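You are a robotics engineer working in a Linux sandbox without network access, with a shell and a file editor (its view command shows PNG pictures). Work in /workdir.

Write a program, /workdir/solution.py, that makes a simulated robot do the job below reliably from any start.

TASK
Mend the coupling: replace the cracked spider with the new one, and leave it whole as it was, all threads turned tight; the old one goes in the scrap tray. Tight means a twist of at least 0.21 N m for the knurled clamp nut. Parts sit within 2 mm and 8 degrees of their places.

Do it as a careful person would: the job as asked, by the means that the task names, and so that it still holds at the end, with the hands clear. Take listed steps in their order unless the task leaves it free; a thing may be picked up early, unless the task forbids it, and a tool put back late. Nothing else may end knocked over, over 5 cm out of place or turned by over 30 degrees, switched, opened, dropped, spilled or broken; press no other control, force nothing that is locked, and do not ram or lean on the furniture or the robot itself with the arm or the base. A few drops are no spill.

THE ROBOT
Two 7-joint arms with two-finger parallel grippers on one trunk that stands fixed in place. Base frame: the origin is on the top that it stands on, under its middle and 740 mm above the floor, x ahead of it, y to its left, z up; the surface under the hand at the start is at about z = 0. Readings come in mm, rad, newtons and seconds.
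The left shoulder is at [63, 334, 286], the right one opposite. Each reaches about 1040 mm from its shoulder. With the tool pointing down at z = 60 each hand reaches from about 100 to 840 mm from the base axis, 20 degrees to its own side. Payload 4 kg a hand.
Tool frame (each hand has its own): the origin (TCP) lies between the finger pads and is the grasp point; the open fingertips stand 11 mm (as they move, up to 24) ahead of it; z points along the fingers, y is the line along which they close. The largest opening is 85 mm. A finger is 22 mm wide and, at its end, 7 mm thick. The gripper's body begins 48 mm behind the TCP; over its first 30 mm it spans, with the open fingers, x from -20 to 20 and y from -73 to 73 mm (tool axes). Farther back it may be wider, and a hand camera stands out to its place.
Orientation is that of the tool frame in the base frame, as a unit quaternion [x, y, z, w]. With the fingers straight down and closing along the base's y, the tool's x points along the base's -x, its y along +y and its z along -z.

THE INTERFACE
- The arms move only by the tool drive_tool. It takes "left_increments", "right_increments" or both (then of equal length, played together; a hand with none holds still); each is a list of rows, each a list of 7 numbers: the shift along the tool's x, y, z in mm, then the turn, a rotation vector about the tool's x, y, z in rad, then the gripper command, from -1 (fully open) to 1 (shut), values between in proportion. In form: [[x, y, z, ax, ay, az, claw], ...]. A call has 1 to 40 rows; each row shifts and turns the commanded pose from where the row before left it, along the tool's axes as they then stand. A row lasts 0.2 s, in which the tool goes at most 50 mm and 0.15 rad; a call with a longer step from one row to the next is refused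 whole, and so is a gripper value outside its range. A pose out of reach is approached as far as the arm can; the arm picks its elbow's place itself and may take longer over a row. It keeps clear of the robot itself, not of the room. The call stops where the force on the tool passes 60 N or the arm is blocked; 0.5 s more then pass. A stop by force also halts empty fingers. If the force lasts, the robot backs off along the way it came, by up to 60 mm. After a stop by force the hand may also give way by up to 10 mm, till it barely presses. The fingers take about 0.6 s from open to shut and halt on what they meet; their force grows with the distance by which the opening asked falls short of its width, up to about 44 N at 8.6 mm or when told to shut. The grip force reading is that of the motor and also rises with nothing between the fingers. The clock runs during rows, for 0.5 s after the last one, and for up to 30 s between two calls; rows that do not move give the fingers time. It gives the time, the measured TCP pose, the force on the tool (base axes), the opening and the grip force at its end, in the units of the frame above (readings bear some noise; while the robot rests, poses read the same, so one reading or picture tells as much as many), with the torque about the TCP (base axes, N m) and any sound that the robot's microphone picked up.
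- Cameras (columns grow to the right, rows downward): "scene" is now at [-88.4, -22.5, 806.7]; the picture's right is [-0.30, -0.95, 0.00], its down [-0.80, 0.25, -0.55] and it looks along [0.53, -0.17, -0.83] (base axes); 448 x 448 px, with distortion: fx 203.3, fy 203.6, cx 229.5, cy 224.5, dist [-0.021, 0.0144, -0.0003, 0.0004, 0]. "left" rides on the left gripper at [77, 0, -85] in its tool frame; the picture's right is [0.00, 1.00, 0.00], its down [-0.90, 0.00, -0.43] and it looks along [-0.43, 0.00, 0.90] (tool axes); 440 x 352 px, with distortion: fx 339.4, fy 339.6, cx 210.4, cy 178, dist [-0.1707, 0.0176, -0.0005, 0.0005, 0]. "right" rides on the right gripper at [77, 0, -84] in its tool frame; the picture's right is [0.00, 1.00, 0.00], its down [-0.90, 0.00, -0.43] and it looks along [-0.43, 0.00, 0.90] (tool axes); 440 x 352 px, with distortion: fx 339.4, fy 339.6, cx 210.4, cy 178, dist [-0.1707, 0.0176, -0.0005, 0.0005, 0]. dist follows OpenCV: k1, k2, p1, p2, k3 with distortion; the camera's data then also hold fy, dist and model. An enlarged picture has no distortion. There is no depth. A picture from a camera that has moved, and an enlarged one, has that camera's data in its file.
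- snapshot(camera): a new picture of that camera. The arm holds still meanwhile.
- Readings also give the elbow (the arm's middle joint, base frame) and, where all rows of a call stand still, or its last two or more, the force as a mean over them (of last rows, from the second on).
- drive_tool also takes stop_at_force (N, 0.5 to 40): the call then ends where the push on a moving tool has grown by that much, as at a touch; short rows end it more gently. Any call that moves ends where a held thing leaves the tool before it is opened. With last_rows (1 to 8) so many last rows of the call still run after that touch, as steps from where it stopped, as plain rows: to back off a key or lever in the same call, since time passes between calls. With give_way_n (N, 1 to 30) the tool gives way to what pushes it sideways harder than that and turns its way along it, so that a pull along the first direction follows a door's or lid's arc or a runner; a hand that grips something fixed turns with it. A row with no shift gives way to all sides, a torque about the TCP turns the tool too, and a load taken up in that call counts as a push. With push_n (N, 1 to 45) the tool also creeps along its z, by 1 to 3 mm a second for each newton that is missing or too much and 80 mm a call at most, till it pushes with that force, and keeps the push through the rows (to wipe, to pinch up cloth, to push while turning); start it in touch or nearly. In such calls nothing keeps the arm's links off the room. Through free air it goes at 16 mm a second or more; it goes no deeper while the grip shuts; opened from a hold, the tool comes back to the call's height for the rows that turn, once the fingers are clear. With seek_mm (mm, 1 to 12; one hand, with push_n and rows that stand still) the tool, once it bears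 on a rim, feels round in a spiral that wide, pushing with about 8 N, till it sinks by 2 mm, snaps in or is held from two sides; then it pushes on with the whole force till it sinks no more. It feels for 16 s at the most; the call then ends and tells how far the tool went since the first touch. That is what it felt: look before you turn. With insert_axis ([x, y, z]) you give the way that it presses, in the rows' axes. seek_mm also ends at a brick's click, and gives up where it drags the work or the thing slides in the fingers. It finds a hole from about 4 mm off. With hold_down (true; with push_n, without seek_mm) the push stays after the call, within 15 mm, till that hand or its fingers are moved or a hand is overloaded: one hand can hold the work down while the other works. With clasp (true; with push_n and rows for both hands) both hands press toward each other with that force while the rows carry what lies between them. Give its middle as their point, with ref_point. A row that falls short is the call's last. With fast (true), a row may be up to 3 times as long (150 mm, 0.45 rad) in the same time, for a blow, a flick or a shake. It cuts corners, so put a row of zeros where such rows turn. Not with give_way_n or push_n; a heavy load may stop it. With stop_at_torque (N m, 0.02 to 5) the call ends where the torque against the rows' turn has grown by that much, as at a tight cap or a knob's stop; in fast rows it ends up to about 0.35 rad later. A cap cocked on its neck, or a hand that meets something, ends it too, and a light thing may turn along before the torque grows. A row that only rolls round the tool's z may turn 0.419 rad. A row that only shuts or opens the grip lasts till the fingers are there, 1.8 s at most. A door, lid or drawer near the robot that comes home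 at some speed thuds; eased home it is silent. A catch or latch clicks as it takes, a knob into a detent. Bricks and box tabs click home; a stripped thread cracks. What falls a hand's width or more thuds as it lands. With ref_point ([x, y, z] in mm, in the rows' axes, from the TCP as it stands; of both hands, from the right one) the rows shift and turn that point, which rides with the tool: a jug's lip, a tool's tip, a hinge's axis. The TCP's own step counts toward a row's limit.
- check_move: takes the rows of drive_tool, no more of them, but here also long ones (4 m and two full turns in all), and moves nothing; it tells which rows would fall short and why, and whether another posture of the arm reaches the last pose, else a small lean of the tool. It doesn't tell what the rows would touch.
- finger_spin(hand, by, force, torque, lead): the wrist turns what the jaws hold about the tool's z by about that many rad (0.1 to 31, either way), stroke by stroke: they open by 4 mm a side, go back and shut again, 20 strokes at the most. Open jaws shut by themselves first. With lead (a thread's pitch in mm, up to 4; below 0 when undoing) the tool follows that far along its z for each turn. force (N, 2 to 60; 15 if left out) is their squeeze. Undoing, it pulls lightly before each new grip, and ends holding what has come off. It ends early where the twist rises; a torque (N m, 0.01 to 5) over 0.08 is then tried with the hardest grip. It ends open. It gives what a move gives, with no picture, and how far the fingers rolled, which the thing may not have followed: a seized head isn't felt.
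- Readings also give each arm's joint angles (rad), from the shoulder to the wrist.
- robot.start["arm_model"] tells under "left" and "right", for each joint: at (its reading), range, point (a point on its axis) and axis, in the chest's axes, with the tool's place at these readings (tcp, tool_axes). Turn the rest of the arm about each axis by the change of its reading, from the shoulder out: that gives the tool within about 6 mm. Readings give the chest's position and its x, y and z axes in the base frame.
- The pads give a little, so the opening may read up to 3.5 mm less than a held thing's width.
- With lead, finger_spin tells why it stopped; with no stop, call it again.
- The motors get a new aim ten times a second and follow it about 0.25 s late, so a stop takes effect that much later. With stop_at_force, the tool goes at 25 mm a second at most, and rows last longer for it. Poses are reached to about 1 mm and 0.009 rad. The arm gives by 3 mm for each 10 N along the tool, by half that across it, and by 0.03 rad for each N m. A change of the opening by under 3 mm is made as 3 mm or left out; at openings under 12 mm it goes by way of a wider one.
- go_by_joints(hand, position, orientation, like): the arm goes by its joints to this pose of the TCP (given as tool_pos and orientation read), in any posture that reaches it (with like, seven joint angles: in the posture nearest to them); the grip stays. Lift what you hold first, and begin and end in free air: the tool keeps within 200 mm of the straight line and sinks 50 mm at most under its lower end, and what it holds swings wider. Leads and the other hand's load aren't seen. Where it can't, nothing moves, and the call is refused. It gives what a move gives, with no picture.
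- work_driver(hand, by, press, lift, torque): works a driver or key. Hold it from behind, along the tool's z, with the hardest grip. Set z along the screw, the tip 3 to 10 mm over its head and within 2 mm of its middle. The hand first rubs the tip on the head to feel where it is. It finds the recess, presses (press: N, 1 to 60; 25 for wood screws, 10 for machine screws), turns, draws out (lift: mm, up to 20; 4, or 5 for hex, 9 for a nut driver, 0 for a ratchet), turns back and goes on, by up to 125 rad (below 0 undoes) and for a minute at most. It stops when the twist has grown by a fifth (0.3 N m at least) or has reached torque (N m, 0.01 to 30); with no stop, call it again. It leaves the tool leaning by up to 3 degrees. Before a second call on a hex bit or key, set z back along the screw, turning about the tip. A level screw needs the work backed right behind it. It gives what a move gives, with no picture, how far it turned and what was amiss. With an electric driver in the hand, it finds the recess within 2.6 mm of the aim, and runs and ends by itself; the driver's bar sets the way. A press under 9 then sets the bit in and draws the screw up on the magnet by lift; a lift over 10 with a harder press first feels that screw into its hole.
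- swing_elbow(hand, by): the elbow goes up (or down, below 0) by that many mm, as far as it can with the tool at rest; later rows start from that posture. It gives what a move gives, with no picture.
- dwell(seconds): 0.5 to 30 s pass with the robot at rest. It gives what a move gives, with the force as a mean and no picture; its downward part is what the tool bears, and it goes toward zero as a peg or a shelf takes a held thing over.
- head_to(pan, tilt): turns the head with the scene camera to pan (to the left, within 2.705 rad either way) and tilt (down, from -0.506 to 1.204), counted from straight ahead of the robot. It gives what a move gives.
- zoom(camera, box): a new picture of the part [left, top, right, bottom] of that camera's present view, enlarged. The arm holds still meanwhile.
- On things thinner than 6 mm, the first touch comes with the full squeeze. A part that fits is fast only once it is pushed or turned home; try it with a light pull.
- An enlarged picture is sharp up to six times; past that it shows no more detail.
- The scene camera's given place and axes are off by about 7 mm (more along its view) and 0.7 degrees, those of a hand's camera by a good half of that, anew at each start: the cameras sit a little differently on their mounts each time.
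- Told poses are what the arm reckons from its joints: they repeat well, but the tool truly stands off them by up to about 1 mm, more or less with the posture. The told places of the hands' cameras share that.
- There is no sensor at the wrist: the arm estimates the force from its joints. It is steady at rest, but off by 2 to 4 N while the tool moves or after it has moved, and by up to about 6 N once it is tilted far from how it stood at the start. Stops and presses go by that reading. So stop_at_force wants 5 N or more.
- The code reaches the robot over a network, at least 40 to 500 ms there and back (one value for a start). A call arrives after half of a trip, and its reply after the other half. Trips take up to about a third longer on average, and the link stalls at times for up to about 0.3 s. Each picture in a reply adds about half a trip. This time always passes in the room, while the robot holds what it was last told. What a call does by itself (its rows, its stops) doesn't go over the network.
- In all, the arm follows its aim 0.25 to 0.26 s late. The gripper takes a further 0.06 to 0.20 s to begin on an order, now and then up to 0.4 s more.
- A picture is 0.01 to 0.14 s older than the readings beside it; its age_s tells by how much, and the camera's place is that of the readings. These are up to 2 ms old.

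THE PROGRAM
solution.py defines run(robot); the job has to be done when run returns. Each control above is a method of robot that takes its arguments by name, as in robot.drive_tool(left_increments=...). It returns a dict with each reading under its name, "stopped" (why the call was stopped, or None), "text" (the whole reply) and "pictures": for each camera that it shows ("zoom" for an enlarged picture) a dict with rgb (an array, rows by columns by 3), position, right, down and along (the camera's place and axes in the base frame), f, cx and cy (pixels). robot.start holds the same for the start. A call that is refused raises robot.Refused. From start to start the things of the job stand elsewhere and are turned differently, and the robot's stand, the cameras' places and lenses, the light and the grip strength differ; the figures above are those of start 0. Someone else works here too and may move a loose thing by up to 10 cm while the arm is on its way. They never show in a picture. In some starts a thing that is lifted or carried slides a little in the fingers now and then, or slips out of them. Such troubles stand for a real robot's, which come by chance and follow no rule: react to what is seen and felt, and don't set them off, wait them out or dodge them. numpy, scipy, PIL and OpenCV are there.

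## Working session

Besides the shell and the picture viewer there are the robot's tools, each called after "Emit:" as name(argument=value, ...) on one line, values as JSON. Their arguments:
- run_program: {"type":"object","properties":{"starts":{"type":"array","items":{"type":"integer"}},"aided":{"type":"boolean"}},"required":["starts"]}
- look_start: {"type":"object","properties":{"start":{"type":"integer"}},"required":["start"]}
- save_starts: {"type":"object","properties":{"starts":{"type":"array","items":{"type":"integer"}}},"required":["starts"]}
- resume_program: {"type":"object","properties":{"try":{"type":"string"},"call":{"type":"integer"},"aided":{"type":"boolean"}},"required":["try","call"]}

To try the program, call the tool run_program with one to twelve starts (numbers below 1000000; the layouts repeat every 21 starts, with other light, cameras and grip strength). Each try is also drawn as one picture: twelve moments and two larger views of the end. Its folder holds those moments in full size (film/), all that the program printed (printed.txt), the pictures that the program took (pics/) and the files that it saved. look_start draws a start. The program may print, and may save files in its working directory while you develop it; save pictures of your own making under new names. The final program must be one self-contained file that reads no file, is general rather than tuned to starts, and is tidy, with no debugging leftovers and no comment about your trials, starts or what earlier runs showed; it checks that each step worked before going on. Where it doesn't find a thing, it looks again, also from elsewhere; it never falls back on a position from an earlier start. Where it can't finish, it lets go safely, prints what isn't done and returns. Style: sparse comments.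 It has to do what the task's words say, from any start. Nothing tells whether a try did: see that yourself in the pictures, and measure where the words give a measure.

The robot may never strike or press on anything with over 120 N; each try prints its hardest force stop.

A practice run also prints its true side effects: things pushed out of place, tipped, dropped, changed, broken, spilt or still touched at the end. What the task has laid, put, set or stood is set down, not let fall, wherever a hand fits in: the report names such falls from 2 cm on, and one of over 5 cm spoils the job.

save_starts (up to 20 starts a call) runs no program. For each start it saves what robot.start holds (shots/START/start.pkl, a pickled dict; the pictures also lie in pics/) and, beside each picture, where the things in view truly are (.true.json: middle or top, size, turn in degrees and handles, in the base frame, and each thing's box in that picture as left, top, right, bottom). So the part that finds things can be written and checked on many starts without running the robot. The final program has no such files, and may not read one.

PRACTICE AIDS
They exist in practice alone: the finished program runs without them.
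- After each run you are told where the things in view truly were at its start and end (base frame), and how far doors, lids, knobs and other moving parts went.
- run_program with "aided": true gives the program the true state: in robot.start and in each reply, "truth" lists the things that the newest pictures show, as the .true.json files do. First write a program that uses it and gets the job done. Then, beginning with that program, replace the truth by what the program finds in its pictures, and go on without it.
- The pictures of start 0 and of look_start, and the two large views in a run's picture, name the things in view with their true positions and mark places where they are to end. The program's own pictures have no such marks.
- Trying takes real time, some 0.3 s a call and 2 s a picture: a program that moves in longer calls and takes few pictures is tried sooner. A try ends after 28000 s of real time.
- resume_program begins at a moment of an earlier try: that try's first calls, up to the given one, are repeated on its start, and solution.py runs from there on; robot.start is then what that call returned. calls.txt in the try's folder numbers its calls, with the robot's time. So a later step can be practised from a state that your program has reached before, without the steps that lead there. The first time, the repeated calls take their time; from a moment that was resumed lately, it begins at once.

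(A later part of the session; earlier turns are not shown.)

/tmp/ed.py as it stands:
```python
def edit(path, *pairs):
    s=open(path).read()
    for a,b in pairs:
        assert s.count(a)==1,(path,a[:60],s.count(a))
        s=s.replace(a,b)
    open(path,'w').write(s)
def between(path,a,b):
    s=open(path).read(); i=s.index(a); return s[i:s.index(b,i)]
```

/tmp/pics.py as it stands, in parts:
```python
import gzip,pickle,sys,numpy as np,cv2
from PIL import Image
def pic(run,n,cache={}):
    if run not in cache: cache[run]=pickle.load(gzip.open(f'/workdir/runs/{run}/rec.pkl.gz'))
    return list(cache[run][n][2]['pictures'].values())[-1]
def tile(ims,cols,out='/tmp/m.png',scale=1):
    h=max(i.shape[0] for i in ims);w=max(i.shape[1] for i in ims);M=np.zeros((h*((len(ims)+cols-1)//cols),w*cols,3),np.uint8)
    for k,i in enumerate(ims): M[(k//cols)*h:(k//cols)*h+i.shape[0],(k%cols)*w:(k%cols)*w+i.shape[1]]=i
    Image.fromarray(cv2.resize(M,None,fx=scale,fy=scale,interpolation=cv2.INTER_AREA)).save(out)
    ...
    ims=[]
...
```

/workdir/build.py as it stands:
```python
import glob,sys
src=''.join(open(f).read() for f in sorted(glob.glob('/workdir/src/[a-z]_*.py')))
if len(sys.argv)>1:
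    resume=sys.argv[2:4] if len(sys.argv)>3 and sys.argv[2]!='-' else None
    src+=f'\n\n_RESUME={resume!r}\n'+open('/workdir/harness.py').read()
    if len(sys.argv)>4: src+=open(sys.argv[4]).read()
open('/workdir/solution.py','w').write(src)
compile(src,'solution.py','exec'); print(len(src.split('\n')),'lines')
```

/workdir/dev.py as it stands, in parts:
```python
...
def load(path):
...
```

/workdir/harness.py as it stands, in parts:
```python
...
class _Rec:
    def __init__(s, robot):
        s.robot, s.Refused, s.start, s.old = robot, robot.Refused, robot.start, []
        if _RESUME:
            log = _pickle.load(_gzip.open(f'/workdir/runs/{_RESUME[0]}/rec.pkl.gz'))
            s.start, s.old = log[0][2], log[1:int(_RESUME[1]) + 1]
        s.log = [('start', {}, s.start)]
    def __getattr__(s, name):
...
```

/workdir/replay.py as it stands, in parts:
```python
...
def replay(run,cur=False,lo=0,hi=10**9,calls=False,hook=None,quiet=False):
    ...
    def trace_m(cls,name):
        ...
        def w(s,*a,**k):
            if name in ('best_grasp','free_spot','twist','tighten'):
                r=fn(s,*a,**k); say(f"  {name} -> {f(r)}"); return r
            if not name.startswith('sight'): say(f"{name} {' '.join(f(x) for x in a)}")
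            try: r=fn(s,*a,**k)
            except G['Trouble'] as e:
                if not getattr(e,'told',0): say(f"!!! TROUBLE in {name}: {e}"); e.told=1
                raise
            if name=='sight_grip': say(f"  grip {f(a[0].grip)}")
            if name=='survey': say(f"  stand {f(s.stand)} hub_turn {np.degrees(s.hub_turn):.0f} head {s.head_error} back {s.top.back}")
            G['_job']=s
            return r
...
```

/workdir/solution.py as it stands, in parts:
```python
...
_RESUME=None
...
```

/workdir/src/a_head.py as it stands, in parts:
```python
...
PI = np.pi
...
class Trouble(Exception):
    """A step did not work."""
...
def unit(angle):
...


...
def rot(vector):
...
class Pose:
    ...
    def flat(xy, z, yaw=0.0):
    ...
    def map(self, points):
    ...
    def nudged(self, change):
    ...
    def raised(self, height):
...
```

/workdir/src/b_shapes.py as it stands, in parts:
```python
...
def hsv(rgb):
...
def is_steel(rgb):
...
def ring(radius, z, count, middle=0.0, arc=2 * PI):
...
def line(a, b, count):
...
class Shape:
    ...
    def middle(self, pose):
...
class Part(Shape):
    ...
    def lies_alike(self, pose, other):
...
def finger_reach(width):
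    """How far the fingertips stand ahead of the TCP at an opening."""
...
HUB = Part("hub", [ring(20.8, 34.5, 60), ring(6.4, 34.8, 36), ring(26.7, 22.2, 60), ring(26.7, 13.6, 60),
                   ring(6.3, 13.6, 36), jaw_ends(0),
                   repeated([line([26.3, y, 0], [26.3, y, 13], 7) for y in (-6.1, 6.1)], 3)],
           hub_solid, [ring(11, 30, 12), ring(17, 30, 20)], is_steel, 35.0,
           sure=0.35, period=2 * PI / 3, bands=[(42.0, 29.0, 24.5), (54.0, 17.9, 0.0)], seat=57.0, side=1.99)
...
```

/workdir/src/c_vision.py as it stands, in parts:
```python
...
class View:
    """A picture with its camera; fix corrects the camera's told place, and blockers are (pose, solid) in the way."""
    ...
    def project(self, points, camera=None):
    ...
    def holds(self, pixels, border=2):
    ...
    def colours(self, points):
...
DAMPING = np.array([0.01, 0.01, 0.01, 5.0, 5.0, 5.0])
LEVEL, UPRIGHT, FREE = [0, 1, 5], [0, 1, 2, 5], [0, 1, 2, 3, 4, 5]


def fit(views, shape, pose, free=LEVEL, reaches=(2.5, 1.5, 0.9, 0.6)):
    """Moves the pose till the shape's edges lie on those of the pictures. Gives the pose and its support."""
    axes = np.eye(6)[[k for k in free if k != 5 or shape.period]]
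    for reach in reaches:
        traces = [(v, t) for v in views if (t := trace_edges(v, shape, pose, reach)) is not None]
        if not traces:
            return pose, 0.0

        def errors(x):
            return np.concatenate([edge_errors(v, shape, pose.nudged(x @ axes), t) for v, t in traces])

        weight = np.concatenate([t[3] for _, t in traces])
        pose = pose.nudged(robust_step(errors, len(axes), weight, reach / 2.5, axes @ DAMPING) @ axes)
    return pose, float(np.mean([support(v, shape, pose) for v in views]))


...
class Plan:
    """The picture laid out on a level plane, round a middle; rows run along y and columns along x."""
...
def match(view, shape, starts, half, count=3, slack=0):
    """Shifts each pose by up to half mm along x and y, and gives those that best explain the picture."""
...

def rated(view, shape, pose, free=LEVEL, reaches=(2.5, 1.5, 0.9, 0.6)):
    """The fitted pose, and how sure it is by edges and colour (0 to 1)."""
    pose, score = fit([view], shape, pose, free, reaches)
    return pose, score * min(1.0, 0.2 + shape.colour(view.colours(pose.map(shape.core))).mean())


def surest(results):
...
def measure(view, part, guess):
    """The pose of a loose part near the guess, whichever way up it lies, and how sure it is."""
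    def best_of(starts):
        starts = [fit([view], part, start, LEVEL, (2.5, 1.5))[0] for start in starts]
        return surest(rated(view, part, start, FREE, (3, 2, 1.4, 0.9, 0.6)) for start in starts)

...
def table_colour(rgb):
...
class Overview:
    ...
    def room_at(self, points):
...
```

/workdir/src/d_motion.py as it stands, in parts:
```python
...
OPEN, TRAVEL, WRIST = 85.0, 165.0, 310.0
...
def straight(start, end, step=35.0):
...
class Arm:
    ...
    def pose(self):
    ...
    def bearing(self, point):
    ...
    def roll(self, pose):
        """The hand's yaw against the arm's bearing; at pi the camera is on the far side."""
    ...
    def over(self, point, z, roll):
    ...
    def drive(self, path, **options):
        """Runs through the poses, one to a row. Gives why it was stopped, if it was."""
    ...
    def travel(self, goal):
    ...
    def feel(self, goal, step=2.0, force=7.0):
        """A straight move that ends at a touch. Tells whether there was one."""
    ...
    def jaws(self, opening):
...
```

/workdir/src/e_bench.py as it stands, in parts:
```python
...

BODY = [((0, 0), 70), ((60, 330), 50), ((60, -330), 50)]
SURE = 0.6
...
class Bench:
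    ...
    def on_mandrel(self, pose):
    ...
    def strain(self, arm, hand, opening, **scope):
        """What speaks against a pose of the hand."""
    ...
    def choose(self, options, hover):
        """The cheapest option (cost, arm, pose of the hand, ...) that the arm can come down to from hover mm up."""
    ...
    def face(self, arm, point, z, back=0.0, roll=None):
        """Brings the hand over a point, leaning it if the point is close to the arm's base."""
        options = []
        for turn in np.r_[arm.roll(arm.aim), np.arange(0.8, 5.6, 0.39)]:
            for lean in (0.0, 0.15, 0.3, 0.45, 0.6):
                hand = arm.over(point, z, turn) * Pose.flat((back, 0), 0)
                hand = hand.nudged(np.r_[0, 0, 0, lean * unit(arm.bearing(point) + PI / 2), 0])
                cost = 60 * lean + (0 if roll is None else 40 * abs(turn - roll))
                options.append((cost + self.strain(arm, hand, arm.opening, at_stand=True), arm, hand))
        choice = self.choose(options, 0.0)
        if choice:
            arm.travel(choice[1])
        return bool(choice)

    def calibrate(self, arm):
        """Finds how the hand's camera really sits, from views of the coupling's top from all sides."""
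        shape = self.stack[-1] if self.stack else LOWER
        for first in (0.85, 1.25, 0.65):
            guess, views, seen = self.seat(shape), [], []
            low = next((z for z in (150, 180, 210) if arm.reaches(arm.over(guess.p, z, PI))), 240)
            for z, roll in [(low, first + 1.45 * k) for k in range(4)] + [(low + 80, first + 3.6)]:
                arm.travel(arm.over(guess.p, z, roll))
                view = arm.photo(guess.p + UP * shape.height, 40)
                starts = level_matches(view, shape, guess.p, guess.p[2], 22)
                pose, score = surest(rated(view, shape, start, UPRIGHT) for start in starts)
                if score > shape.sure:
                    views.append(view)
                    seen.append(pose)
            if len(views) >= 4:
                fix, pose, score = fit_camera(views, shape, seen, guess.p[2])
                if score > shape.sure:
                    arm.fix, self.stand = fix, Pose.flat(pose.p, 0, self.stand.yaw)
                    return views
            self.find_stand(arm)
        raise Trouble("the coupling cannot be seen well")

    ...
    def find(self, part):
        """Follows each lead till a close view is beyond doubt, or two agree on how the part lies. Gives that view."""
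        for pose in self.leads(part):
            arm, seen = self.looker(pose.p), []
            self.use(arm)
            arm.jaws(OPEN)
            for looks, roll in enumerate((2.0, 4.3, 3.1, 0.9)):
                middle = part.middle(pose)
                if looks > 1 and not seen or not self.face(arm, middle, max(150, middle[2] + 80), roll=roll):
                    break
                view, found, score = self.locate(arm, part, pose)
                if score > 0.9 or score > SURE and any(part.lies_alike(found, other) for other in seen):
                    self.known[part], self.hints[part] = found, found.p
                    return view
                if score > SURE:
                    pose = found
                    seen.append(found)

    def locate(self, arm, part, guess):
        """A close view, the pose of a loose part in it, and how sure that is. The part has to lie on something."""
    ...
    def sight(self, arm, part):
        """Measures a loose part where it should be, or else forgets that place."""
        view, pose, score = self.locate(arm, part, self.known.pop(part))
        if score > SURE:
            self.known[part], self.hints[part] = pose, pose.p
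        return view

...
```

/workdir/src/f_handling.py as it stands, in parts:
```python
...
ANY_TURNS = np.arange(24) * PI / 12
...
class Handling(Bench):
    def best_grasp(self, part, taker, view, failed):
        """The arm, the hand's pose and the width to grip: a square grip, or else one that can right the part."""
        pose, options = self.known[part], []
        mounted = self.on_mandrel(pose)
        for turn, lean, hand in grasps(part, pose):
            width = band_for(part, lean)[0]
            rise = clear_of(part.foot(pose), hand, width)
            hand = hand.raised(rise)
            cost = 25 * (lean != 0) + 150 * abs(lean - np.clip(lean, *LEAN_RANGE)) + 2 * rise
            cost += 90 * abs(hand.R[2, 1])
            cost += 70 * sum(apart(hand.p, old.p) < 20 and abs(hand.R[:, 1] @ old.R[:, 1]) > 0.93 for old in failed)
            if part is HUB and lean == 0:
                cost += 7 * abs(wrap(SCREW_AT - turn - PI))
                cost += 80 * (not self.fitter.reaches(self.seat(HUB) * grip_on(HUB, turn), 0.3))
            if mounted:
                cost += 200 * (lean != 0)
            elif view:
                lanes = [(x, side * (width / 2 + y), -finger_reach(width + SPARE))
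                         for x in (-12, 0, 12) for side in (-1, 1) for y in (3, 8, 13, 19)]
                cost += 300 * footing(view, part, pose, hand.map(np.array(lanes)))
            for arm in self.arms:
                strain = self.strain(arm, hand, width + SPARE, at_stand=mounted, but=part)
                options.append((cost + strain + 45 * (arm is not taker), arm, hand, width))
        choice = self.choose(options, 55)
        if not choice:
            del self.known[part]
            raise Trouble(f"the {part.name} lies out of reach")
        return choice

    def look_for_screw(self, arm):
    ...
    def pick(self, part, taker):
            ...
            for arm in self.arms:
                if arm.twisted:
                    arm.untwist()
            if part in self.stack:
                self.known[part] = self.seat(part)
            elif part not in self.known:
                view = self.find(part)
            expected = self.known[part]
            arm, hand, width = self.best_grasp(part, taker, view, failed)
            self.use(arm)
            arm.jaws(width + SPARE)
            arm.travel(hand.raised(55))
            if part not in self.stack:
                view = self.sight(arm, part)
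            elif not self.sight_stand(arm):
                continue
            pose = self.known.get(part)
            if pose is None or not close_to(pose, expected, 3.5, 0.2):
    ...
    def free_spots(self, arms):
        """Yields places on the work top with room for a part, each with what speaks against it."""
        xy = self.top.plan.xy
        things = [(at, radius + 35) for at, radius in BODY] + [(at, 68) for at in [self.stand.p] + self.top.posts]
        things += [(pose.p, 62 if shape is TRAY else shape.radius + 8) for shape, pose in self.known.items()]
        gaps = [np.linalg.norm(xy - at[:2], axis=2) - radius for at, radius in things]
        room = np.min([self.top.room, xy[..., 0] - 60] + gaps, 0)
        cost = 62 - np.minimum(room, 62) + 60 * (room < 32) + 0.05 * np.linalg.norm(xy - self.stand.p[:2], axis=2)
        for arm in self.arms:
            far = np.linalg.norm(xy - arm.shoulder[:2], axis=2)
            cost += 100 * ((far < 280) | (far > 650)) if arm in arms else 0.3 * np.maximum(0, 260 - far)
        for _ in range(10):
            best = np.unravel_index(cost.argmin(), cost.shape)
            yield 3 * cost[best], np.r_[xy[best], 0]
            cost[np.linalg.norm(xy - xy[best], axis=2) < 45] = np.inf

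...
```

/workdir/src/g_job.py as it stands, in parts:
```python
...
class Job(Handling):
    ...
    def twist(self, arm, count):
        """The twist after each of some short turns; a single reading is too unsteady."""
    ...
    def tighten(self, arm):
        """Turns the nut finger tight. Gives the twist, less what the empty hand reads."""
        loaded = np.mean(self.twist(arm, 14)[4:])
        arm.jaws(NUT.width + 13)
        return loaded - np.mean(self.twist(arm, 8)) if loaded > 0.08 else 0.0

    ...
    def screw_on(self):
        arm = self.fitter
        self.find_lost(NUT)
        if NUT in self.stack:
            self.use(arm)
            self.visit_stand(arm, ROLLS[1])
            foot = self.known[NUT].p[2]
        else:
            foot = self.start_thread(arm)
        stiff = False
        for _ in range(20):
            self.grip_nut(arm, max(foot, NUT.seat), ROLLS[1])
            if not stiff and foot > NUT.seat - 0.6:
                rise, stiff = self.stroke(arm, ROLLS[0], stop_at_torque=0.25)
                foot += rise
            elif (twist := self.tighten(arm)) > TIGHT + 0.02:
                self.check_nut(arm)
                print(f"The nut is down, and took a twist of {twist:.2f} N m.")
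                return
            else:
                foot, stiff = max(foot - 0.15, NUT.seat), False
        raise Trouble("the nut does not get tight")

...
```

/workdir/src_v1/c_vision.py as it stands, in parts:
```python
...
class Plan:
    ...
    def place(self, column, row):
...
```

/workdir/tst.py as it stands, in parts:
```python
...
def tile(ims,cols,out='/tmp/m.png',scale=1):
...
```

```bash
cd /workdir && python3 /tmp/pics.py 4 0.8 016_start44:299 016_start44:278 016_start51:223 016_start51:226 016_start51:230 016_start54:267 016_start54:288 016_start49:214 && sleep 200; grep -v 'rated ' /tmp/r51.txt | cut -c1-200 | head -60; grep -v 'rated ' /tmp/r54.txt | cut -c1-200 | head -40
```

```text
Trouble: the hub slipped out of the fingers.
200     0   measure new spider -> ([161.3 -55.2  54.2] y-57.8 t0.9, 0.79) TRUE [161.0, -54.0, 62.0] y92.0 t0
200     0 put_on hub
200     0 fetch hub right
200     0 pick hub right
201     0   best_grasp -> (right, [287.  -87.   46.6] y-135.0 t0.0, 42.00)
204     0   measure hub -> ([287.1 -87.2   0.6] y-44.6 t0.6, 0.92) TRUE [287.0, -86.0, 18.0] y-44.0 t0
204     0 close_in right hub [287.  -86.7  47.2] y-134.6 t0.6 42.00
207   400 lift right
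209   403 slide_on right (0.00) 57.00
211   408 !!! TROUBLE in slide_on: the hub slipped out of the fingers
Trouble: the hub slipped out of the fingers.
211   408 recover _
212   409 put_on hub
212   409 fetch hub right
212   409 pick hub right
212   409 find hub
217     0   measure hub -> ([268.8  40.4  29.3] y2.9 t97.3, 0.00) TRUE [284.0, 36.0, 26.0] y6.0 t114
220     0   measure hub -> ([280.1  19.4  42.4] y-8.2 t105.7, 0.35) TRUE [284.0, 36.0, 26.0] y6.0 t114
223     0   measure hub -> ([279.2  49.6  33.4] y32.4 t114.1, 0.67) TRUE [284.0, 36.0, 26.0] y6.0 t114
226     0   measure hub -> ([279.6  49.4  33.7] y33.6 t114.0, 0.85) TRUE [284.0, 36.0, 26.0] y6.0 t114
227     0   best_grasp -> (right, [290.    9.   30.3] y104.5 t35.0, 42.00)
230     0   measure hub -> ([298.7  26.8  20.1] y-40.3 t48.1, 0.44) TRUE [284.0, 36.0, 26.0] y6.0 t114
230     0 find hub
236     0   measure hub -> ([279.1  49.5  33.4] y32.5 t113.9, 0.73) TRUE [284.0, 36.0, 26.0] y6.0 t114
239     0   measure hub -> ([279.6  49.6  33.7] y33.6 t114.0, 0.84) TRUE [284.0, 36.0, 26.0] y6.0 t114
240     0   best_grasp -> (right, [290.    9.2  30.2] y104.5 t35.0, 42.00)
243     0   measure hub -> ([300.2  23.4  21.2] y-92.2 t44.9, 0.42) TRUE [284.0, 36.0, 26.0] y6.0 t114
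243     0 find hub
249     0   measure hub -> ([316.9  34.1  33.4] y8.7 t79.8, 0.47) TRUE [284.0, 36.0, 26.0] y6.0 t114
252     0   measure hub -> ([279.4  49.5  33.4] y33.8 t114.2, 0.84) TRUE [284.0, 36.0, 26.0] y6.0 t114
255     0   measure hub -> ([279.6  49.2  33.5] y34.2 t114.2, 0.79) TRUE [284.0, 36.0, 26.0] y6.0 t114
256     0   best_grasp -> (right, [289.9   8.8  30. ] y104.3 t35.0, 42.00)
259     0   measure hub -> ([298.3  24.5  18.5] y-105.3 t46.1, 0.41) TRUE [284.0, 36.0, 26.0] y6.0 t114
259     0 find hub
265     0   measure hub -> ([313.1  34.   34.3] y33.7 t78.7, 0.51) TRUE [284.0, 36.0, 26.0] y6.0 t114
268     0   measure hub -> ([279.7  49.6  33.4] y33.9 t114.2, 0.86) TRUE [284.0, 36.0, 26.0] y6.0 t114
271     0   measure hub -> ([279.5  49.1  33.4] y34.2 t114.1, 0.80) TRUE [284.0, 36.0, 26.0] y6.0 t114
272     0   best_grasp -> (right, [289.8   8.7  29.9] y104.3 t35.0, 42.00)
275     0   measure hub -> ([282.4  33.    4.9] y43.8 t4.0, 0.41) TRUE [284.0, 36.0, 26.0] y6.0 t114
275     0 find hub
281     0   measure hub -> ([279.2  49.1  33.4] y32.4 t113.9, 0.79) TRUE [284.0, 36.0, 26.0] y6.0 t114
284     0   measure hub -> ([279.4  49.7  33.7] y33.8 t114.0, 0.84) TRUE [284.0, 36.0, 26.0] y6.0 t114
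285     0   best_grasp -> (right, [289.9   9.3  30.2] y104.6 t35.0, 42.00)
288     0   measure hub -> ([296.5  26.4  17.5] y-47.3 t44.8, 0.43) TRUE [284.0, 36.0, 26.0] y6.0 t114
288     0 find hub
294     0   measure hub -> ([317.5  36.   23.5] y21.0 t78.8, 0.51) TRUE [284.0, 36.0, 26.0] y6.0 t114
297     0   measure hub -> ([279.4  49.9  33.5] y33.9 t114.3, 0.87) TRUE [284.0, 36.0, 26.0] y6.0 t114
300     0   measure hub -> ([279.6  49.2  33.5] y34.1 t114.1, 0.79) TRUE [284.0, 36.0, 26.0] y6.0 t114
301     0   best_grasp -> (right, [289.9   8.8  30. ] y104.3 t35.0, 42.00)
304     0   measure hub -> ([279.8  48.6  33.3] y33.3 t113.3, 0.45) TRUE [284.0, 36.0, 26.0] y6.0 t114
304     0 find hub
310     0   measure hub -> ([314.9  33.1  38.4] y14.8 t79.0, 0.51) TRUE [284.0, 36.0, 26.0] y6.0 t114
313     0   measure hub -> ([279.6  49.7  33.5] y33.8 t114.3, 0.85) TRUE [284.0, 36.0, 26.0] y6.0 t114
316     0   measure hub -> ([279.5  49.4  33.5] y34.1 t114.2, 0.80) TRUE [284.0, 36.0, 26.0] y6.0 t114
317     0   best_grasp -> (right, [289.8   9.   30. ] y104.3 t35.0, 42.00)
320     0   measure hub -> ([297.2  20.8  19.2] y-103.3 t47.7, 0.46) TRUE [284.0, 36.0, 26.0] y6.0 t114
320     0 find hub
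326     0   measure hub -> ([316.5  32.5  42.4] y58.6 t79.6, 0.46) TRUE [284.0, 36.0, 26.0] y6.0 t114
329     0   measure hub -> ([279.4  49.8  33.7] y33.8 t114.3, 0.87) TRUE [284.0, 36.0, 26.0] y6.0 t114
Trouble: the hub slipped out of the fingers.
257     0   measure nut -> ([440.5 -44.7   0. ] y-75.0 t0.6, 0.98) TRUE [440.0, -45.0, 9.0] y49.0 t0
257     0 close_in right nut [440.7 -44.8  26.5] y-75.0 t0.6 31.20
260   458 lift right
262   462 slide_on right [..] 99.50
264   466 !!! TROUBLE in slide_on: the nut slipped out of the fingers
Trouble: the nut slipped out of the fingers.
264   466 recover _
265   468 screw_on 
265   468 find nut
270     0   measure nut -> ([ 215.3 -532.7    2. ] y0.0 t11.7, 0.00) TRUE [498.0, -30.0, 16.0] y-130.0 t90
273     0   measure nut -> ([ 211.6 -531.3    1.3] y0.0 t3.2, 0.00) TRUE [498.0, -30.0, 16.0] y-130.0 t90
276     0   measure nut -> ([  85.9 -458.     1.1] y-0.0 t6.9, 0.01) TRUE [498.0, -30.0, 16.0] y-130.0 t90
279     0   measure nut -> ([  85.1 -458.     1.8] y-0.0 t10.7, 0.01) TRUE [498.0, -30.0, 16.0] y-130.0 t90
282     0   sightings nut -> ([496.8 -29.5  31. ] y0.0 t180.0, [ 402.4 -206.7   97. ] y0.0 t0.0, [ 449.5 -212.2   97. ] y0.0 t0.0) TRUE [498.0, -30.0, 16.0] y-130.0 t90
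285     0   measure nut -> ([504.5 -35.1  16. ] y-75.2 t90.9, 0.86) TRUE [498.0, -30.0, 16.0] y-130.0 t90
288     0   measure nut -> ([505.  -34.5  16.5] y-75.5 t90.1, 0.89) TRUE [498.0, -30.0, 16.0] y-130.0 t90
288     0 start_thread right
288     0 fetch nut right
288     0 pick nut right
288     0 !!! TROUBLE in pick: the nut lies out of reach
Trouble: the nut lies out of reach.
288     0 recover _
289   526 screw_on 
289   526 find nut
294     0   measure nut -> ([ 213.5 -536.     1.7] y-0.0 t10.0, 0.01) TRUE [498.0, -30.0, 16.0] y-130.0 t90
297     0   measure nut -> ([ 213.7 -532.5   24.9] y0.0 t172.1, 0.00) TRUE [498.0, -30.0, 16.0] y-130.0 t90
300     0   measure nut -> ([  85.7 -455.8    5.9] y-0.0 t8.6, 0.01) TRUE [498.0, -30.0, 16.0] y-130.0 t90
end
```

View /tmp/m.png

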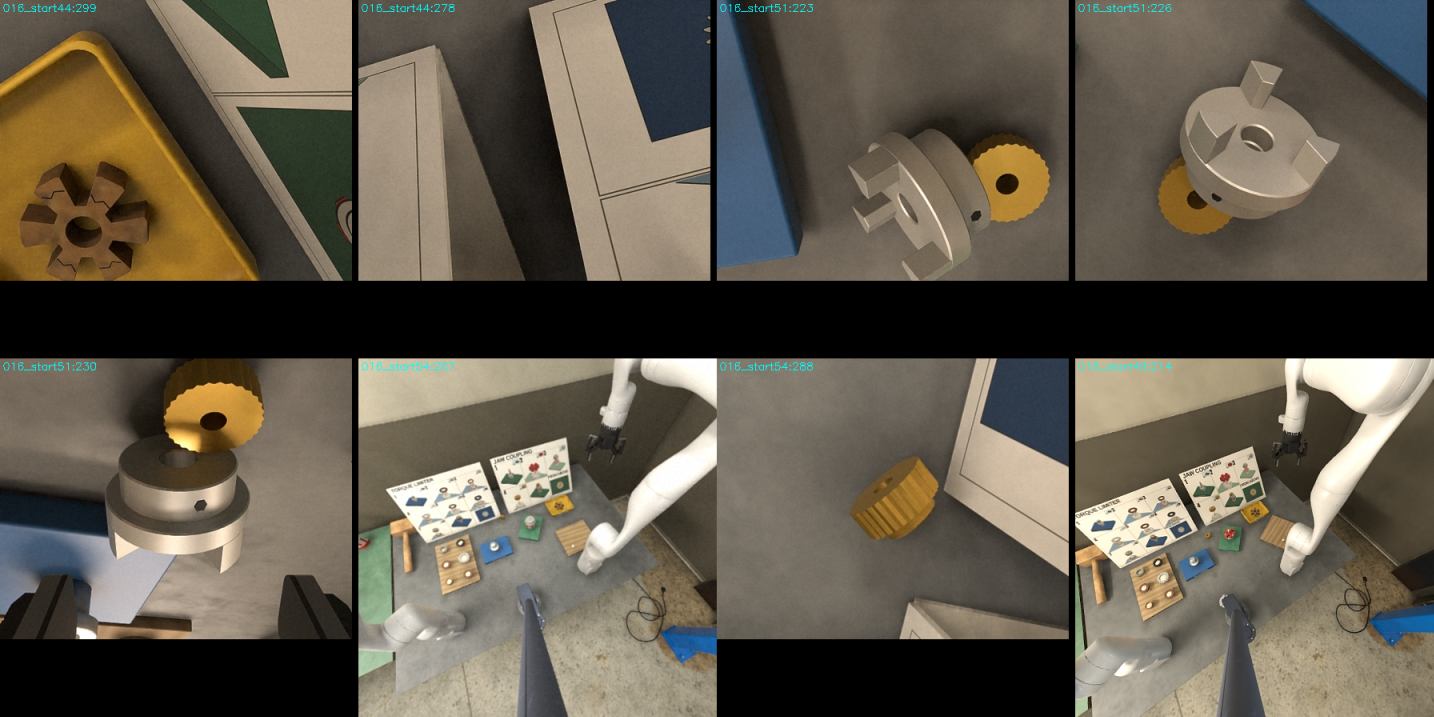

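```bash
cd /workdir && cat > /tmp/t51.py <<'E'
import sys; sys.path[:0]=['/workdir','/tmp']
from tst import *
import pickle,gzip
from scipy.spatial.transform import Rotation
log=pickle.load(gzip.open('/workdir/runs/016_start51/rec.pkl.gz'))
def V(n): return View(log[n][2]['pictures']['zoom'])
p0,s=measure(V(226),HUB,Pose.flat((284,36),0)); print(p0.p,s)
for n in (230,243,259,275,304):
    v=V(n); pose,s=surest(fit([v],HUB,p,FREE,(3,2,1.4,.9,.6)) for p in match(v,HUB,[p0],20,slack=1))
    c=v.colours(pose.map(HUB.core)); print(n,pose.p,round(np.degrees(pose.tilt)),'edges %.2f'%s,'steel %.2f'%is_steel(c).mean(),hsv(c)[1][::3], 'table sat',hsv(table_colour(v.rgb)[None])[1])
log=pickle.load(gzip.open('/workdir/runs/016_start49/rec.pkl.gz'))
v=View(log[214][2]['pictures']['scene']); pl=Plan(v,(50,0),0,150,0.75)
im=np.uint8(pl.rgb).copy()
for r in (40,70): cv2.circle(im,(int(100/0.75),200),int(r/0.75),(255,0,0),1)
ims=[im]
for n,(name,k,r) in enumerate(log):
    if name in('snapshot','zoom') and k['camera']!='scene' and n>212:
        v=View(list(r['pictures'].values())[-1]); px=v.project(np.array([60.,10,10]))
        if v.holds(px,40) and (np.array([60.,10,10])-v.camera.p)@v.camera.R[:,2]>0 and len(ims)<3:
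            im=np.uint8(v.rgb).copy()
            for rr in (40,70):
                for q in v.project(ring(rr,0,60)[:,:3]): cv2.circle(im,tuple(int(t) for t in q),1,(255,0,0),-1)
            ims.append(im); print(n)
tile(ims,3)
E
timeout 500 python3 /tmp/t51.py
```

```text
[280.86  54.9   40.67] 0.8477011919021606
230 [277.3   41.31  36.24] 113 edges 0.71 steel 0.28 [0.56 0.36 0.36 0.61 0.59 0.78 0.31 0.31 0.26 0.22 0.5 ] table sat [0.2]
243 [277.13  41.8   36.4 ] 113 edges 0.69 steel 0.28 [0.59 0.43 0.33 0.56 0.56 0.7  0.3  0.32 0.25 0.22 0.54] table sat [0.2]
259 [275.72  47.89  39.01] 111 edges 0.37 steel 0.66 [0.59 0.45 0.25 0.18 0.57 0.29 0.36 0.27 0.27 0.23 0.24] table sat [0.2]
275 [277.2   41.51  36.27] 113 edges 0.70 steel 0.28 [0.58 0.36 0.38 0.61 0.59 0.92 0.32 0.37 0.25 0.22 0.51] table sat [0.2]
304 [277.21  41.6   36.31] 113 edges 0.75 steel 0.34 [0.6  0.23 0.37 0.61 0.59 0.77 0.33 0.35 0.25 0.21 0.58] table sat [0.2]
223
311
```

View /tmp/m.png

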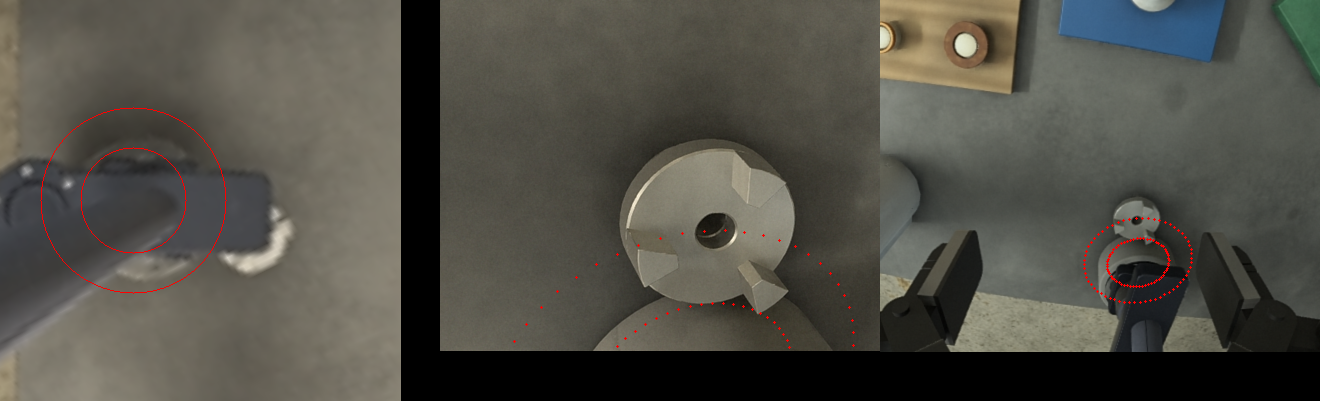

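```bash
cd /workdir && timeout 570 python3 -u replay.py 016_start49 212 245 2>&1 | grep -v 'rated ' | cut -c1-230 | head -40
```

```text
Trouble: the new spider slipped out of the fingers.
212   380 !!! TROUBLE in slide_on: the hub slipped out of the fingers
Trouble: the hub slipped out of the fingers.
212   380 recover _
212   380 put_on hub
212   380 fetch hub right
212   380 pick hub right
212   380 find hub
217     0   measure hub -> ([ 422.1 -184.    41. ] y-9.3 t107.9, 0.56)
220     0   measure hub -> ([ 425.4 -170.2   22.6] y37.9 t76.0, 0.45)
223     0   measure hub -> ([80.1 19.5 35.1] y4.7 t179.7, 0.86)
226     0   measure hub -> ([ 124.6 -424.4   25.1] y-18.5 t84.1, 0.53)
229     0   measure hub -> ([ 126.5 -417.    33.9] y23.9 t101.1, 0.48)
232     0   measure hub -> ([  74.6 -420.1   25.7] y-31.6 t75.0, 0.13)
235     0   measure hub -> ([  70.7 -425.5   40.9] y35.9 t113.6, 0.12)
238     0   sightings hub -> ([ 399.5 -200.4    0. ] y10.6 t0.0)
241     0   measure hub -> ([ 376.4 -202.8   31.2] y-11.9 t103.8, 0.51)
244     0   measure hub -> ([ 392.6 -210.3   25.6] y-32.8 t73.7, 0.44)
end
```

```bash
cd /workdir && cat > /tmp/e3.py <<'E'
import sys; sys.path.insert(0,'/tmp')
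from ed import *
B='/workdir/src/e_bench.py'; H='/workdir/src/f_handling.py'; J='/workdir/src/g_job.py'
edit(B,
('BODY = [((0, 0), 70),','BODY = [((0, 0), 52),'),
(between(B,'        """Brings the hand over a point, leaning','        choice = self.choose(options, 0.0)'),
'''        """Brings the hand over a point. Close to the robot or to something tall, it leans or stands off."""
        options, turns = [], np.r_[arm.roll(arm.aim), np.arange(0.8, 5.6, 0.39)]
        for turn, lean, off in product(turns, (0.0, 0.15, 0.3, 0.45, 0.6), (0, 55)):
            hand = arm.over(point, z, turn) * Pose.flat((back - off, 0), 0)
            hand = hand.nudged(np.r_[0, 0, 0, lean * unit(arm.bearing(point) + PI / 2), 0])
            cost = 60 * lean + 1.5 * off + (0 if roll is None else 40 * abs(turn - roll))
            options.append((cost + self.strain(arm, hand, arm.opening, at_stand=True), arm, hand))
'''),
('''                if score > 0.9 or score > SURE and any(part.lies_alike(found, other) for other in seen):
''','''                if score > 0.9 or score > SURE and any(part.lies_alike(found, other) and max(score, sure) > 0.75
                                                       for other, sure in seen):
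'''),
('seen.append(found)','seen.append((found, score))'),
(between(B,'        view, pose, score = self.locate(arm, part, self.known.pop(part))','        return view\n\n    def sight_stand'),
'''        expected = self.known.pop(part)
        view, pose, score = self.locate(arm, part, expected)
        if score <= SURE:
            # Steel takes on the colour of what is near it, so the edges alone may confirm the place.
            pose, score = fit([view], part, expected, FREE, WIDE)
            score *= part.lies_alike(pose, expected)
        if score > SURE:
            self.known[part], self.hints[part] = pose, pose.p
'''))
edit('/workdir/src/c_vision.py',
('FREE, (3, 2, 1.4, 0.9, 0.6))','FREE, WIDE)'),
('[0, 1, 2, 3, 4, 5]\n','[0, 1, 2, 3, 4, 5]\nNARROW, WIDE = (2.5, 1.5, 0.9, 0.6), (3, 2, 1.4, 0.9, 0.6)\n'),
('def fit(views, shape, pose, free=LEVEL, reaches=(2.5, 1.5, 0.9, 0.6)):','def fit(views, shape, pose, free=LEVEL, reaches=NARROW):'),
('def rated(view, shape, pose, free=LEVEL, reaches=(2.5, 1.5, 0.9, 0.6)):','def rated(view, shape, pose, free=LEVEL, reaches=NARROW):'),
('LEVEL, (2.5, 1.5))[0]','LEVEL, NARROW[:2])[0]'))
edit(H,
('''        choice = self.choose(options, 55)
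        if not choice:
            del self.known[part]
            raise Trouble(f"the {part.name} lies out of reach")
        return choice
''','''        return self.choose(options, 55)

    def drag(self, part):
        """Sets the shut fingers on a part that they cannot get round, and draws it toward free ground."""
        pose = self.known.pop(part)
        top = np.r_[part.middle(pose)[:2], pose.map(part.points)[:, 2].max()]
        way = max(unit(ANY_TURNS).T, key=lambda way: self.top.room_at(top[:2] + 50 * way))
        hands = [Pose(top, rot(lean * np.r_[-way[1], way[0], 0])) * Pose.flat((0, 0), finger_reach(0), turn)
                 for turn, lean in product(ANY_TURNS[::2], (0.0, 0.25, 0.5))]
        options = [(self.strain(arm, hand, 0, but=part), arm, hand) for arm, hand in product(self.arms, hands)]
        if self.on_mandrel(pose) or not (choice := self.choose(options, 30)):
            raise Trouble(f"the {part.name} lies out of reach")
        arm, hand = choice
        arm.jaws(0.0)
        arm.travel(hand.raised(30))
        if arm.feel(hand.raised(-18)):
            arm.drive(straight(arm.aim, arm.aim.nudged(np.r_[40 * way, -1.5, 0, 0, 0]), 4.0), stop_at_force=20.0)
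        arm.line(arm.aim.raised(50))
        arm.jaws(OPEN)
'''),
('''            arm, hand, width = self.best_grasp(part, taker, view, failed)
''','''            if len(failed) == 3 or not (choice := self.best_grasp(part, taker, view, failed)):
                self.drag(part)
                failed = []
                continue
            arm, hand, width = choice
'''),
('things = [(at, radius + 35) for at, radius in BODY]','things = [(at, radius + 53) for at, radius in BODY]'))
edit(J,
('np.mean(self.twist(arm, 14)[4:])','np.mean(self.twist(arm, 24)[4:])'),
('np.mean(self.twist(arm, 8))','np.mean(self.twist(arm, 16))'),
('TIGHT + 0.02','TIGHT + 0.05'))
E
python3 /tmp/e3.py && python3 build.py && sed -i "s/'best_grasp','free_spot'/'best_grasp'/" replay.py && python3 - <<'E'
import gzip,pickle
for run,lo,hi in [('016_start54',262,268),('016_start49',209,215),('016_start51',209,215)]:
    log=pickle.load(gzip.open(f'/workdir/runs/{run}/rec.pkl.gz'))
    print(run,[(n,log[n][0]) for n in range(lo,hi)])
E
sed -n 262,268p runs/016_start54/calls.txt | cut -c1-150
```

```text
1675 lines
016_start54 [(262, 'drive_tool'), (263, 'drive_tool'), (264, 'drive_tool'), (265, 'drive_tool'), (266, 'drive_tool'), (267, 'snapshot')]
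016_start49 [(209, 'drive_tool'), (210, 'drive_tool'), (211, 'drive_tool'), (212, 'drive_tool'), (213, 'drive_tool'), (214, 'snapshot')]
016_start51 [(209, 'drive_tool'), (210, 'drive_tool'), (211, 'drive_tool'), (212, 'drive_tool'), (213, 'drive_tool'), (214, 'snapshot')]
262 461.5 s drive_tool
263 465.3 s drive_tool
264 466.5 s drive_tool
265 467.7 s drive_tool
266 472.3 s drive_tool
267 472.4 s snapshot
268 472.6 s check_move
```

```bash
cd /workdir && python3 - <<'E'
import sys; sys.path.insert(0,'/tmp')
from ed import *
edit('/workdir/harness.py',('''        if _RESUME:
            log = _pickle.load(_gzip.open(f'/workdir/runs/{_RESUME[0]}/rec.pkl.gz'))
            s.start, s.old = log[0][2], log[1:int(_RESUME[1]) + 1]
''','''        for name, call in zip(*[t.split(',') for t in _RESUME]) if _RESUME else []:
            log = _pickle.load(_gzip.open(f'/workdir/runs/{name}/rec.pkl.gz'))
            if all(np.abs(np.subtract(log[int(call)][2][k], robot.start[k])).max() < 3 for k in ('right_tool_pos', 'left_tool_pos')):
                s.start, s.old = log[0][2], log[1:int(call) + 1]
                break
'''))
E
python3 build.py dev 016_start54,016_start49,016_start51 264,212,211 x_slip.py
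```

```text
1728 lines
```

Emit:
resume_program(try="016_start54", call=264, aided=true)

```text
start 54: the program ran to its end; ended at 1120 s after 255 calls; force stops 0; side effects: none; picture: runs/017_start54/film.png
truly, at the start (base frame, mm): coupling stand middle [370.0, -155.0, 52.0], turned -34.0 degrees; new spider middle [218.0, -372.0, 20.0], turned 144.0 degrees; upper coupling hub middle [370.0, -155.0, 74.0], turned 26.0 degrees; knurled clamp nut middle [370.0, -155.0, 100.0], turned -34.0 degrees; cracked spider middle [370.0, -155.0, 62.0], turned -34.0 degrees; scrap top [440.0, -365.0, 4.0], turned -90.0 degrees; coupling leaflet middle [609.0, -285.0, 133.0], turned -90.0 degrees; limiter leaflet middle [609.0, 185.0, 133.0], turned -90.0 degrees; limiter stand middle [320.0, 60.0, 40.0], turned -90.0 degrees; scrap tray middle [440.0, -365.0, 13.0], turned -90.0 degrees; pressure plate middle [425.0, 220.0, 27.0], turned -55.0 degrees; plate sprocket middle [335.0, 220.0, 27.0], turned -90.0 degrees; parts board middle [215.0, -355.0, 10.0], turned -89.0 degrees
truly, at the end (base frame, mm): coupling stand middle [370.0, -155.0, 52.0], turned -34.0 degrees; upper coupling hub middle [370.0, -155.0, 75.0], turned 26.0 degrees; knurled clamp nut middle [517.0, -59.0, 9.0], turned -134.0 degrees; cracked spider middle [440.0, -365.0, 12.0], turned -75.0 degrees; scrap top [440.0, -365.0, 4.0], turned -90.0 degrees; scrap tray middle [440.0, -365.0, 13.0], turned -90.0 degrees; friction lining middle [335.0, 310.0, 26.0], turned -90.0 degrees; knurled adjusting nut middle [425.0, 310.0, 20.0], turned -90.0 degrees; wooden mallet middle [530.0, 485.0, 30.0], turned -2.0 degrees; bronze centre bush middle [245.0, 310.0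, 27.0], turned -90.0 degrees; parts board middle [215.0, -356.0, 10.0], turned -89.0 degrees; coupling leaflet middle [609.0, -285.0, 133.0], turned -90.0 degrees; parts board middle [335.0, 265.0, 14.0], turned -90.0 degrees; pressure plate middle [425.0, 220.0, 27.0], turned -55.0 degrees; plate sprocket middle [335.0, 220.0, 27.0], turned -90.0 degrees; bench oil can middle [650.0, 710.0, 81.0], turned -78.0 degrees
Trouble: the hub slipped out of the fingers.
Trouble: the nut slipped out of the fingers.
Trouble: the nut lies out of reach.
Trouble: the nut lies out of reach.
Trouble: the nut lies out of reach.
Trouble: the nut lies out of reach.
Trouble: the nut lies out of reach.
Trouble: the nut lies out of reach.
Trouble: the nut lies out of reach.
Stopped: the nut lies out of reach. Not done: tighten the nut.
calls 519 clock 1119.5
```

Emit:
resume_program(try="016_start49", call=212, aided=true)

```text
start 49: the program ran to its end; ended at 1091 s after 398 calls; force stops 0; side effects: none; picture: runs/018_start49/film.png
truly, at the start (base frame, mm): coupling stand middle [359.0, -157.0, 52.0], turned -38.0 degrees; new spider middle [233.0, -407.0, 20.0], turned 52.0 degrees; upper coupling hub middle [359.0, -157.0, 74.0], turned 22.0 degrees; knurled clamp nut middle [359.0, -157.0, 100.0], turned -38.0 degrees; cracked spider middle [359.0, -157.0, 62.0], turned -38.0 degrees; scrap top [440.0, -365.0, 4.0], turned -90.0 degrees; limiter leaflet middle [609.0, 185.0, 133.0], turned -90.0 degrees; coupling leaflet middle [609.0, -285.0, 133.0], turned -90.0 degrees; scrap tray middle [440.0, -365.0, 13.0], turned -90.0 degrees; parts board middle [250.0, -407.0, 10.0], turned -59.0 degrees; limiter stand middle [320.0, 60.0, 40.0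], turned -90.0 degrees; pressure plate middle [425.0, 220.0, 27.0], turned -55.0 degrees; plate sprocket middle [335.0, 220.0, 27.0], turned -90.0 degrees
truly, at the end (base frame, mm): coupling stand middle [359.0, -157.0, 52.0], turned -38.0 degrees; new spider middle [360.0, -157.0, 62.0], turned -158.0 degrees; upper coupling hub middle [359.0, -157.0, 74.0], turned 21.0 degrees; knurled clamp nut middle [359.0, -157.0, 100.0], turned -35.0 degrees; cracked spider middle [441.0, -367.0, 12.0], turned -120.0 degrees; scrap top [440.0, -365.0, 4.0], turned -90.0 degrees; scrap tray middle [440.0, -365.0, 13.0], turned -90.0 degrees; parts board middle [250.0, -407.0, 10.0], turned -59.0 degrees; friction lining middle [335.0, 310.0, 26.0], turned -90.0 degrees; knurled adjusting nut middle [425.0, 310.0, 20.0], turned -90.0 degrees; wooden mallet middle [530.0, 485.0, 30.0], turned -2.0 degrees; bronze centre bush middle [245.0, 310.0, 27.0], turned -90.0 degrees; coupling leaflet middle [609.0, -285.0, 133.0], turned -90.0 degrees; parts board middle [335.0, 265.0, 14.0], turned -90.0 degrees; pressure plate middle [425.0, 220.0, 27.0], turned -55.0 degrees; plate sprocket middle [335.0, 220.0, 27.0], turned -90.0 degrees
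Trouble: the new spider slipped out of the fingers.
Trouble: the hub slipped out of the fingers.
Trouble: the hub slipped out of the fingers.
Trouble: the nut slipped out of the fingers.
Trouble: the nut slipped out of the fingers.
Trouble: the nut slipped out of the fingers.
The nut is down, and took a twist of 0.30 N m.
The coupling is mended.
calls 610 clock 1090.9
```

Emit:
resume_program(try="016_start51", call=211, aided=true)

```text
start 51: the program ran to its end; ended at 408 s after 0 calls; force stops 0; side effects: none; picture: runs/019_start51/film.png
truly, at the start (base frame, mm): coupling stand middle [160.0, -54.0, 52.0], turned -87.0 degrees; new spider middle [404.0, -6.0, 8.0], turned 47.0 degrees; upper coupling hub middle [160.0, -54.0, 74.0], turned -27.0 degrees; knurled clamp nut middle [160.0, -54.0, 100.0], turned -87.0 degrees; cracked spider middle [160.0, -54.0, 62.0], turned -87.0 degrees; scrap top [440.0, -265.0, 4.0], turned -90.0 degrees; coupling leaflet middle [610.0, -206.0, 133.0], turned -89.0 degrees; scrap tray middle [440.0, -265.0, 13.0], turned -90.0 degrees; parts board middle [275.0, -265.0, 10.0], turned -90.0 degrees; limiter stand middle [320.0, 160.0, 40.0], turned -90.0 degrees; limiter leaflet middle [609.0, 285.0, 133.0], turned -90.0 degrees
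truly, at the end (base frame, mm): coupling stand middle [160.0, -54.0, 52.0], turned -87.0 degrees; new spider middle [161.0, -54.0, 62.0], turned 92.0 degrees; upper coupling hub middle [283.0, 34.0, 27.0], turned 5.0 degrees; knurled clamp nut middle [281.0, 2.0, 9.0], turned 19.0 degrees; cracked spider middle [441.0, -266.0, 12.0], turned -135.0 degrees; scrap top [440.0, -265.0, 4.0], turned -90.0 degrees; parts board middle [275.0, -265.0, 10.0], turned -90.0 degrees; scrap tray middle [440.0, -265.0, 13.0], turned -90.0 degrees; limiter stand middle [320.0, 160.0, 40.0], turned -90.0 degrees; friction lining middle [335.0, 410.0, 26.0], turned -90.0 degrees; knurled adjusting nut middle [425.0, 410.0, 20.0], turned -90.0 degrees; coupling leaflet middle [610.0, -206.0, 133.0], turned -89.0 degrees; bronze centre bush middle [245.0, 410.0, 27.0], turned -90.0 degrees; parts board middle [335.0, 365.0, 14.0], turned -90.0 degrees; pressure plate middle [425.0, 320.0, 27.0], turned -55.0 degrees; plate sprocket middle [335.0, 320.0, 27.0], turned -90.0 degrees
Trouble: the right arm did not get where it should.
Stopped: (8, 'snapshot', 'drive_tool'). Not done: find the coupling; take off the nut; take off the hub; put the cracked spider in the scrap tray; fit the new spider; fit the hub; tighten the nut.
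Trouble: the right arm did not get where it should.
627, in recover
    arm.feel(arm.aim.at_least(TRAVEL), step=5.0, force=14.0)
    ~~~~~~~~^^^^^^^^^^^^^^^^^^^^^^^^^^^^^^^^^^^^^^^^^^^^^^^^
  File "solution.py", line 845, in feel
    return bool(self.drive(straight(self.aim, goal, step), stop_at_force=force))
                ~~~~~~~~~~^^^^^^^^^^^^^^^^^^^^^^^^^^^^^^^^^^^^^^^^^^^^^^^^^^^^^
  File "solution.py", line 784, in drive
    reply = self.rig.call("drive_tool", **self.rows(path[:40]), **options)
  File "solution.py", line 721, in call
    reply = getattr(self.robot, name)(**arguments)
  File "solution.py", line 1693, in call
    assert was == name, (len(s.log), was, name)
           ^^^^^^^^^^^
AssertionError: (9, 'zoom', 'drive_tool')

calls 8 clock 28.7
```

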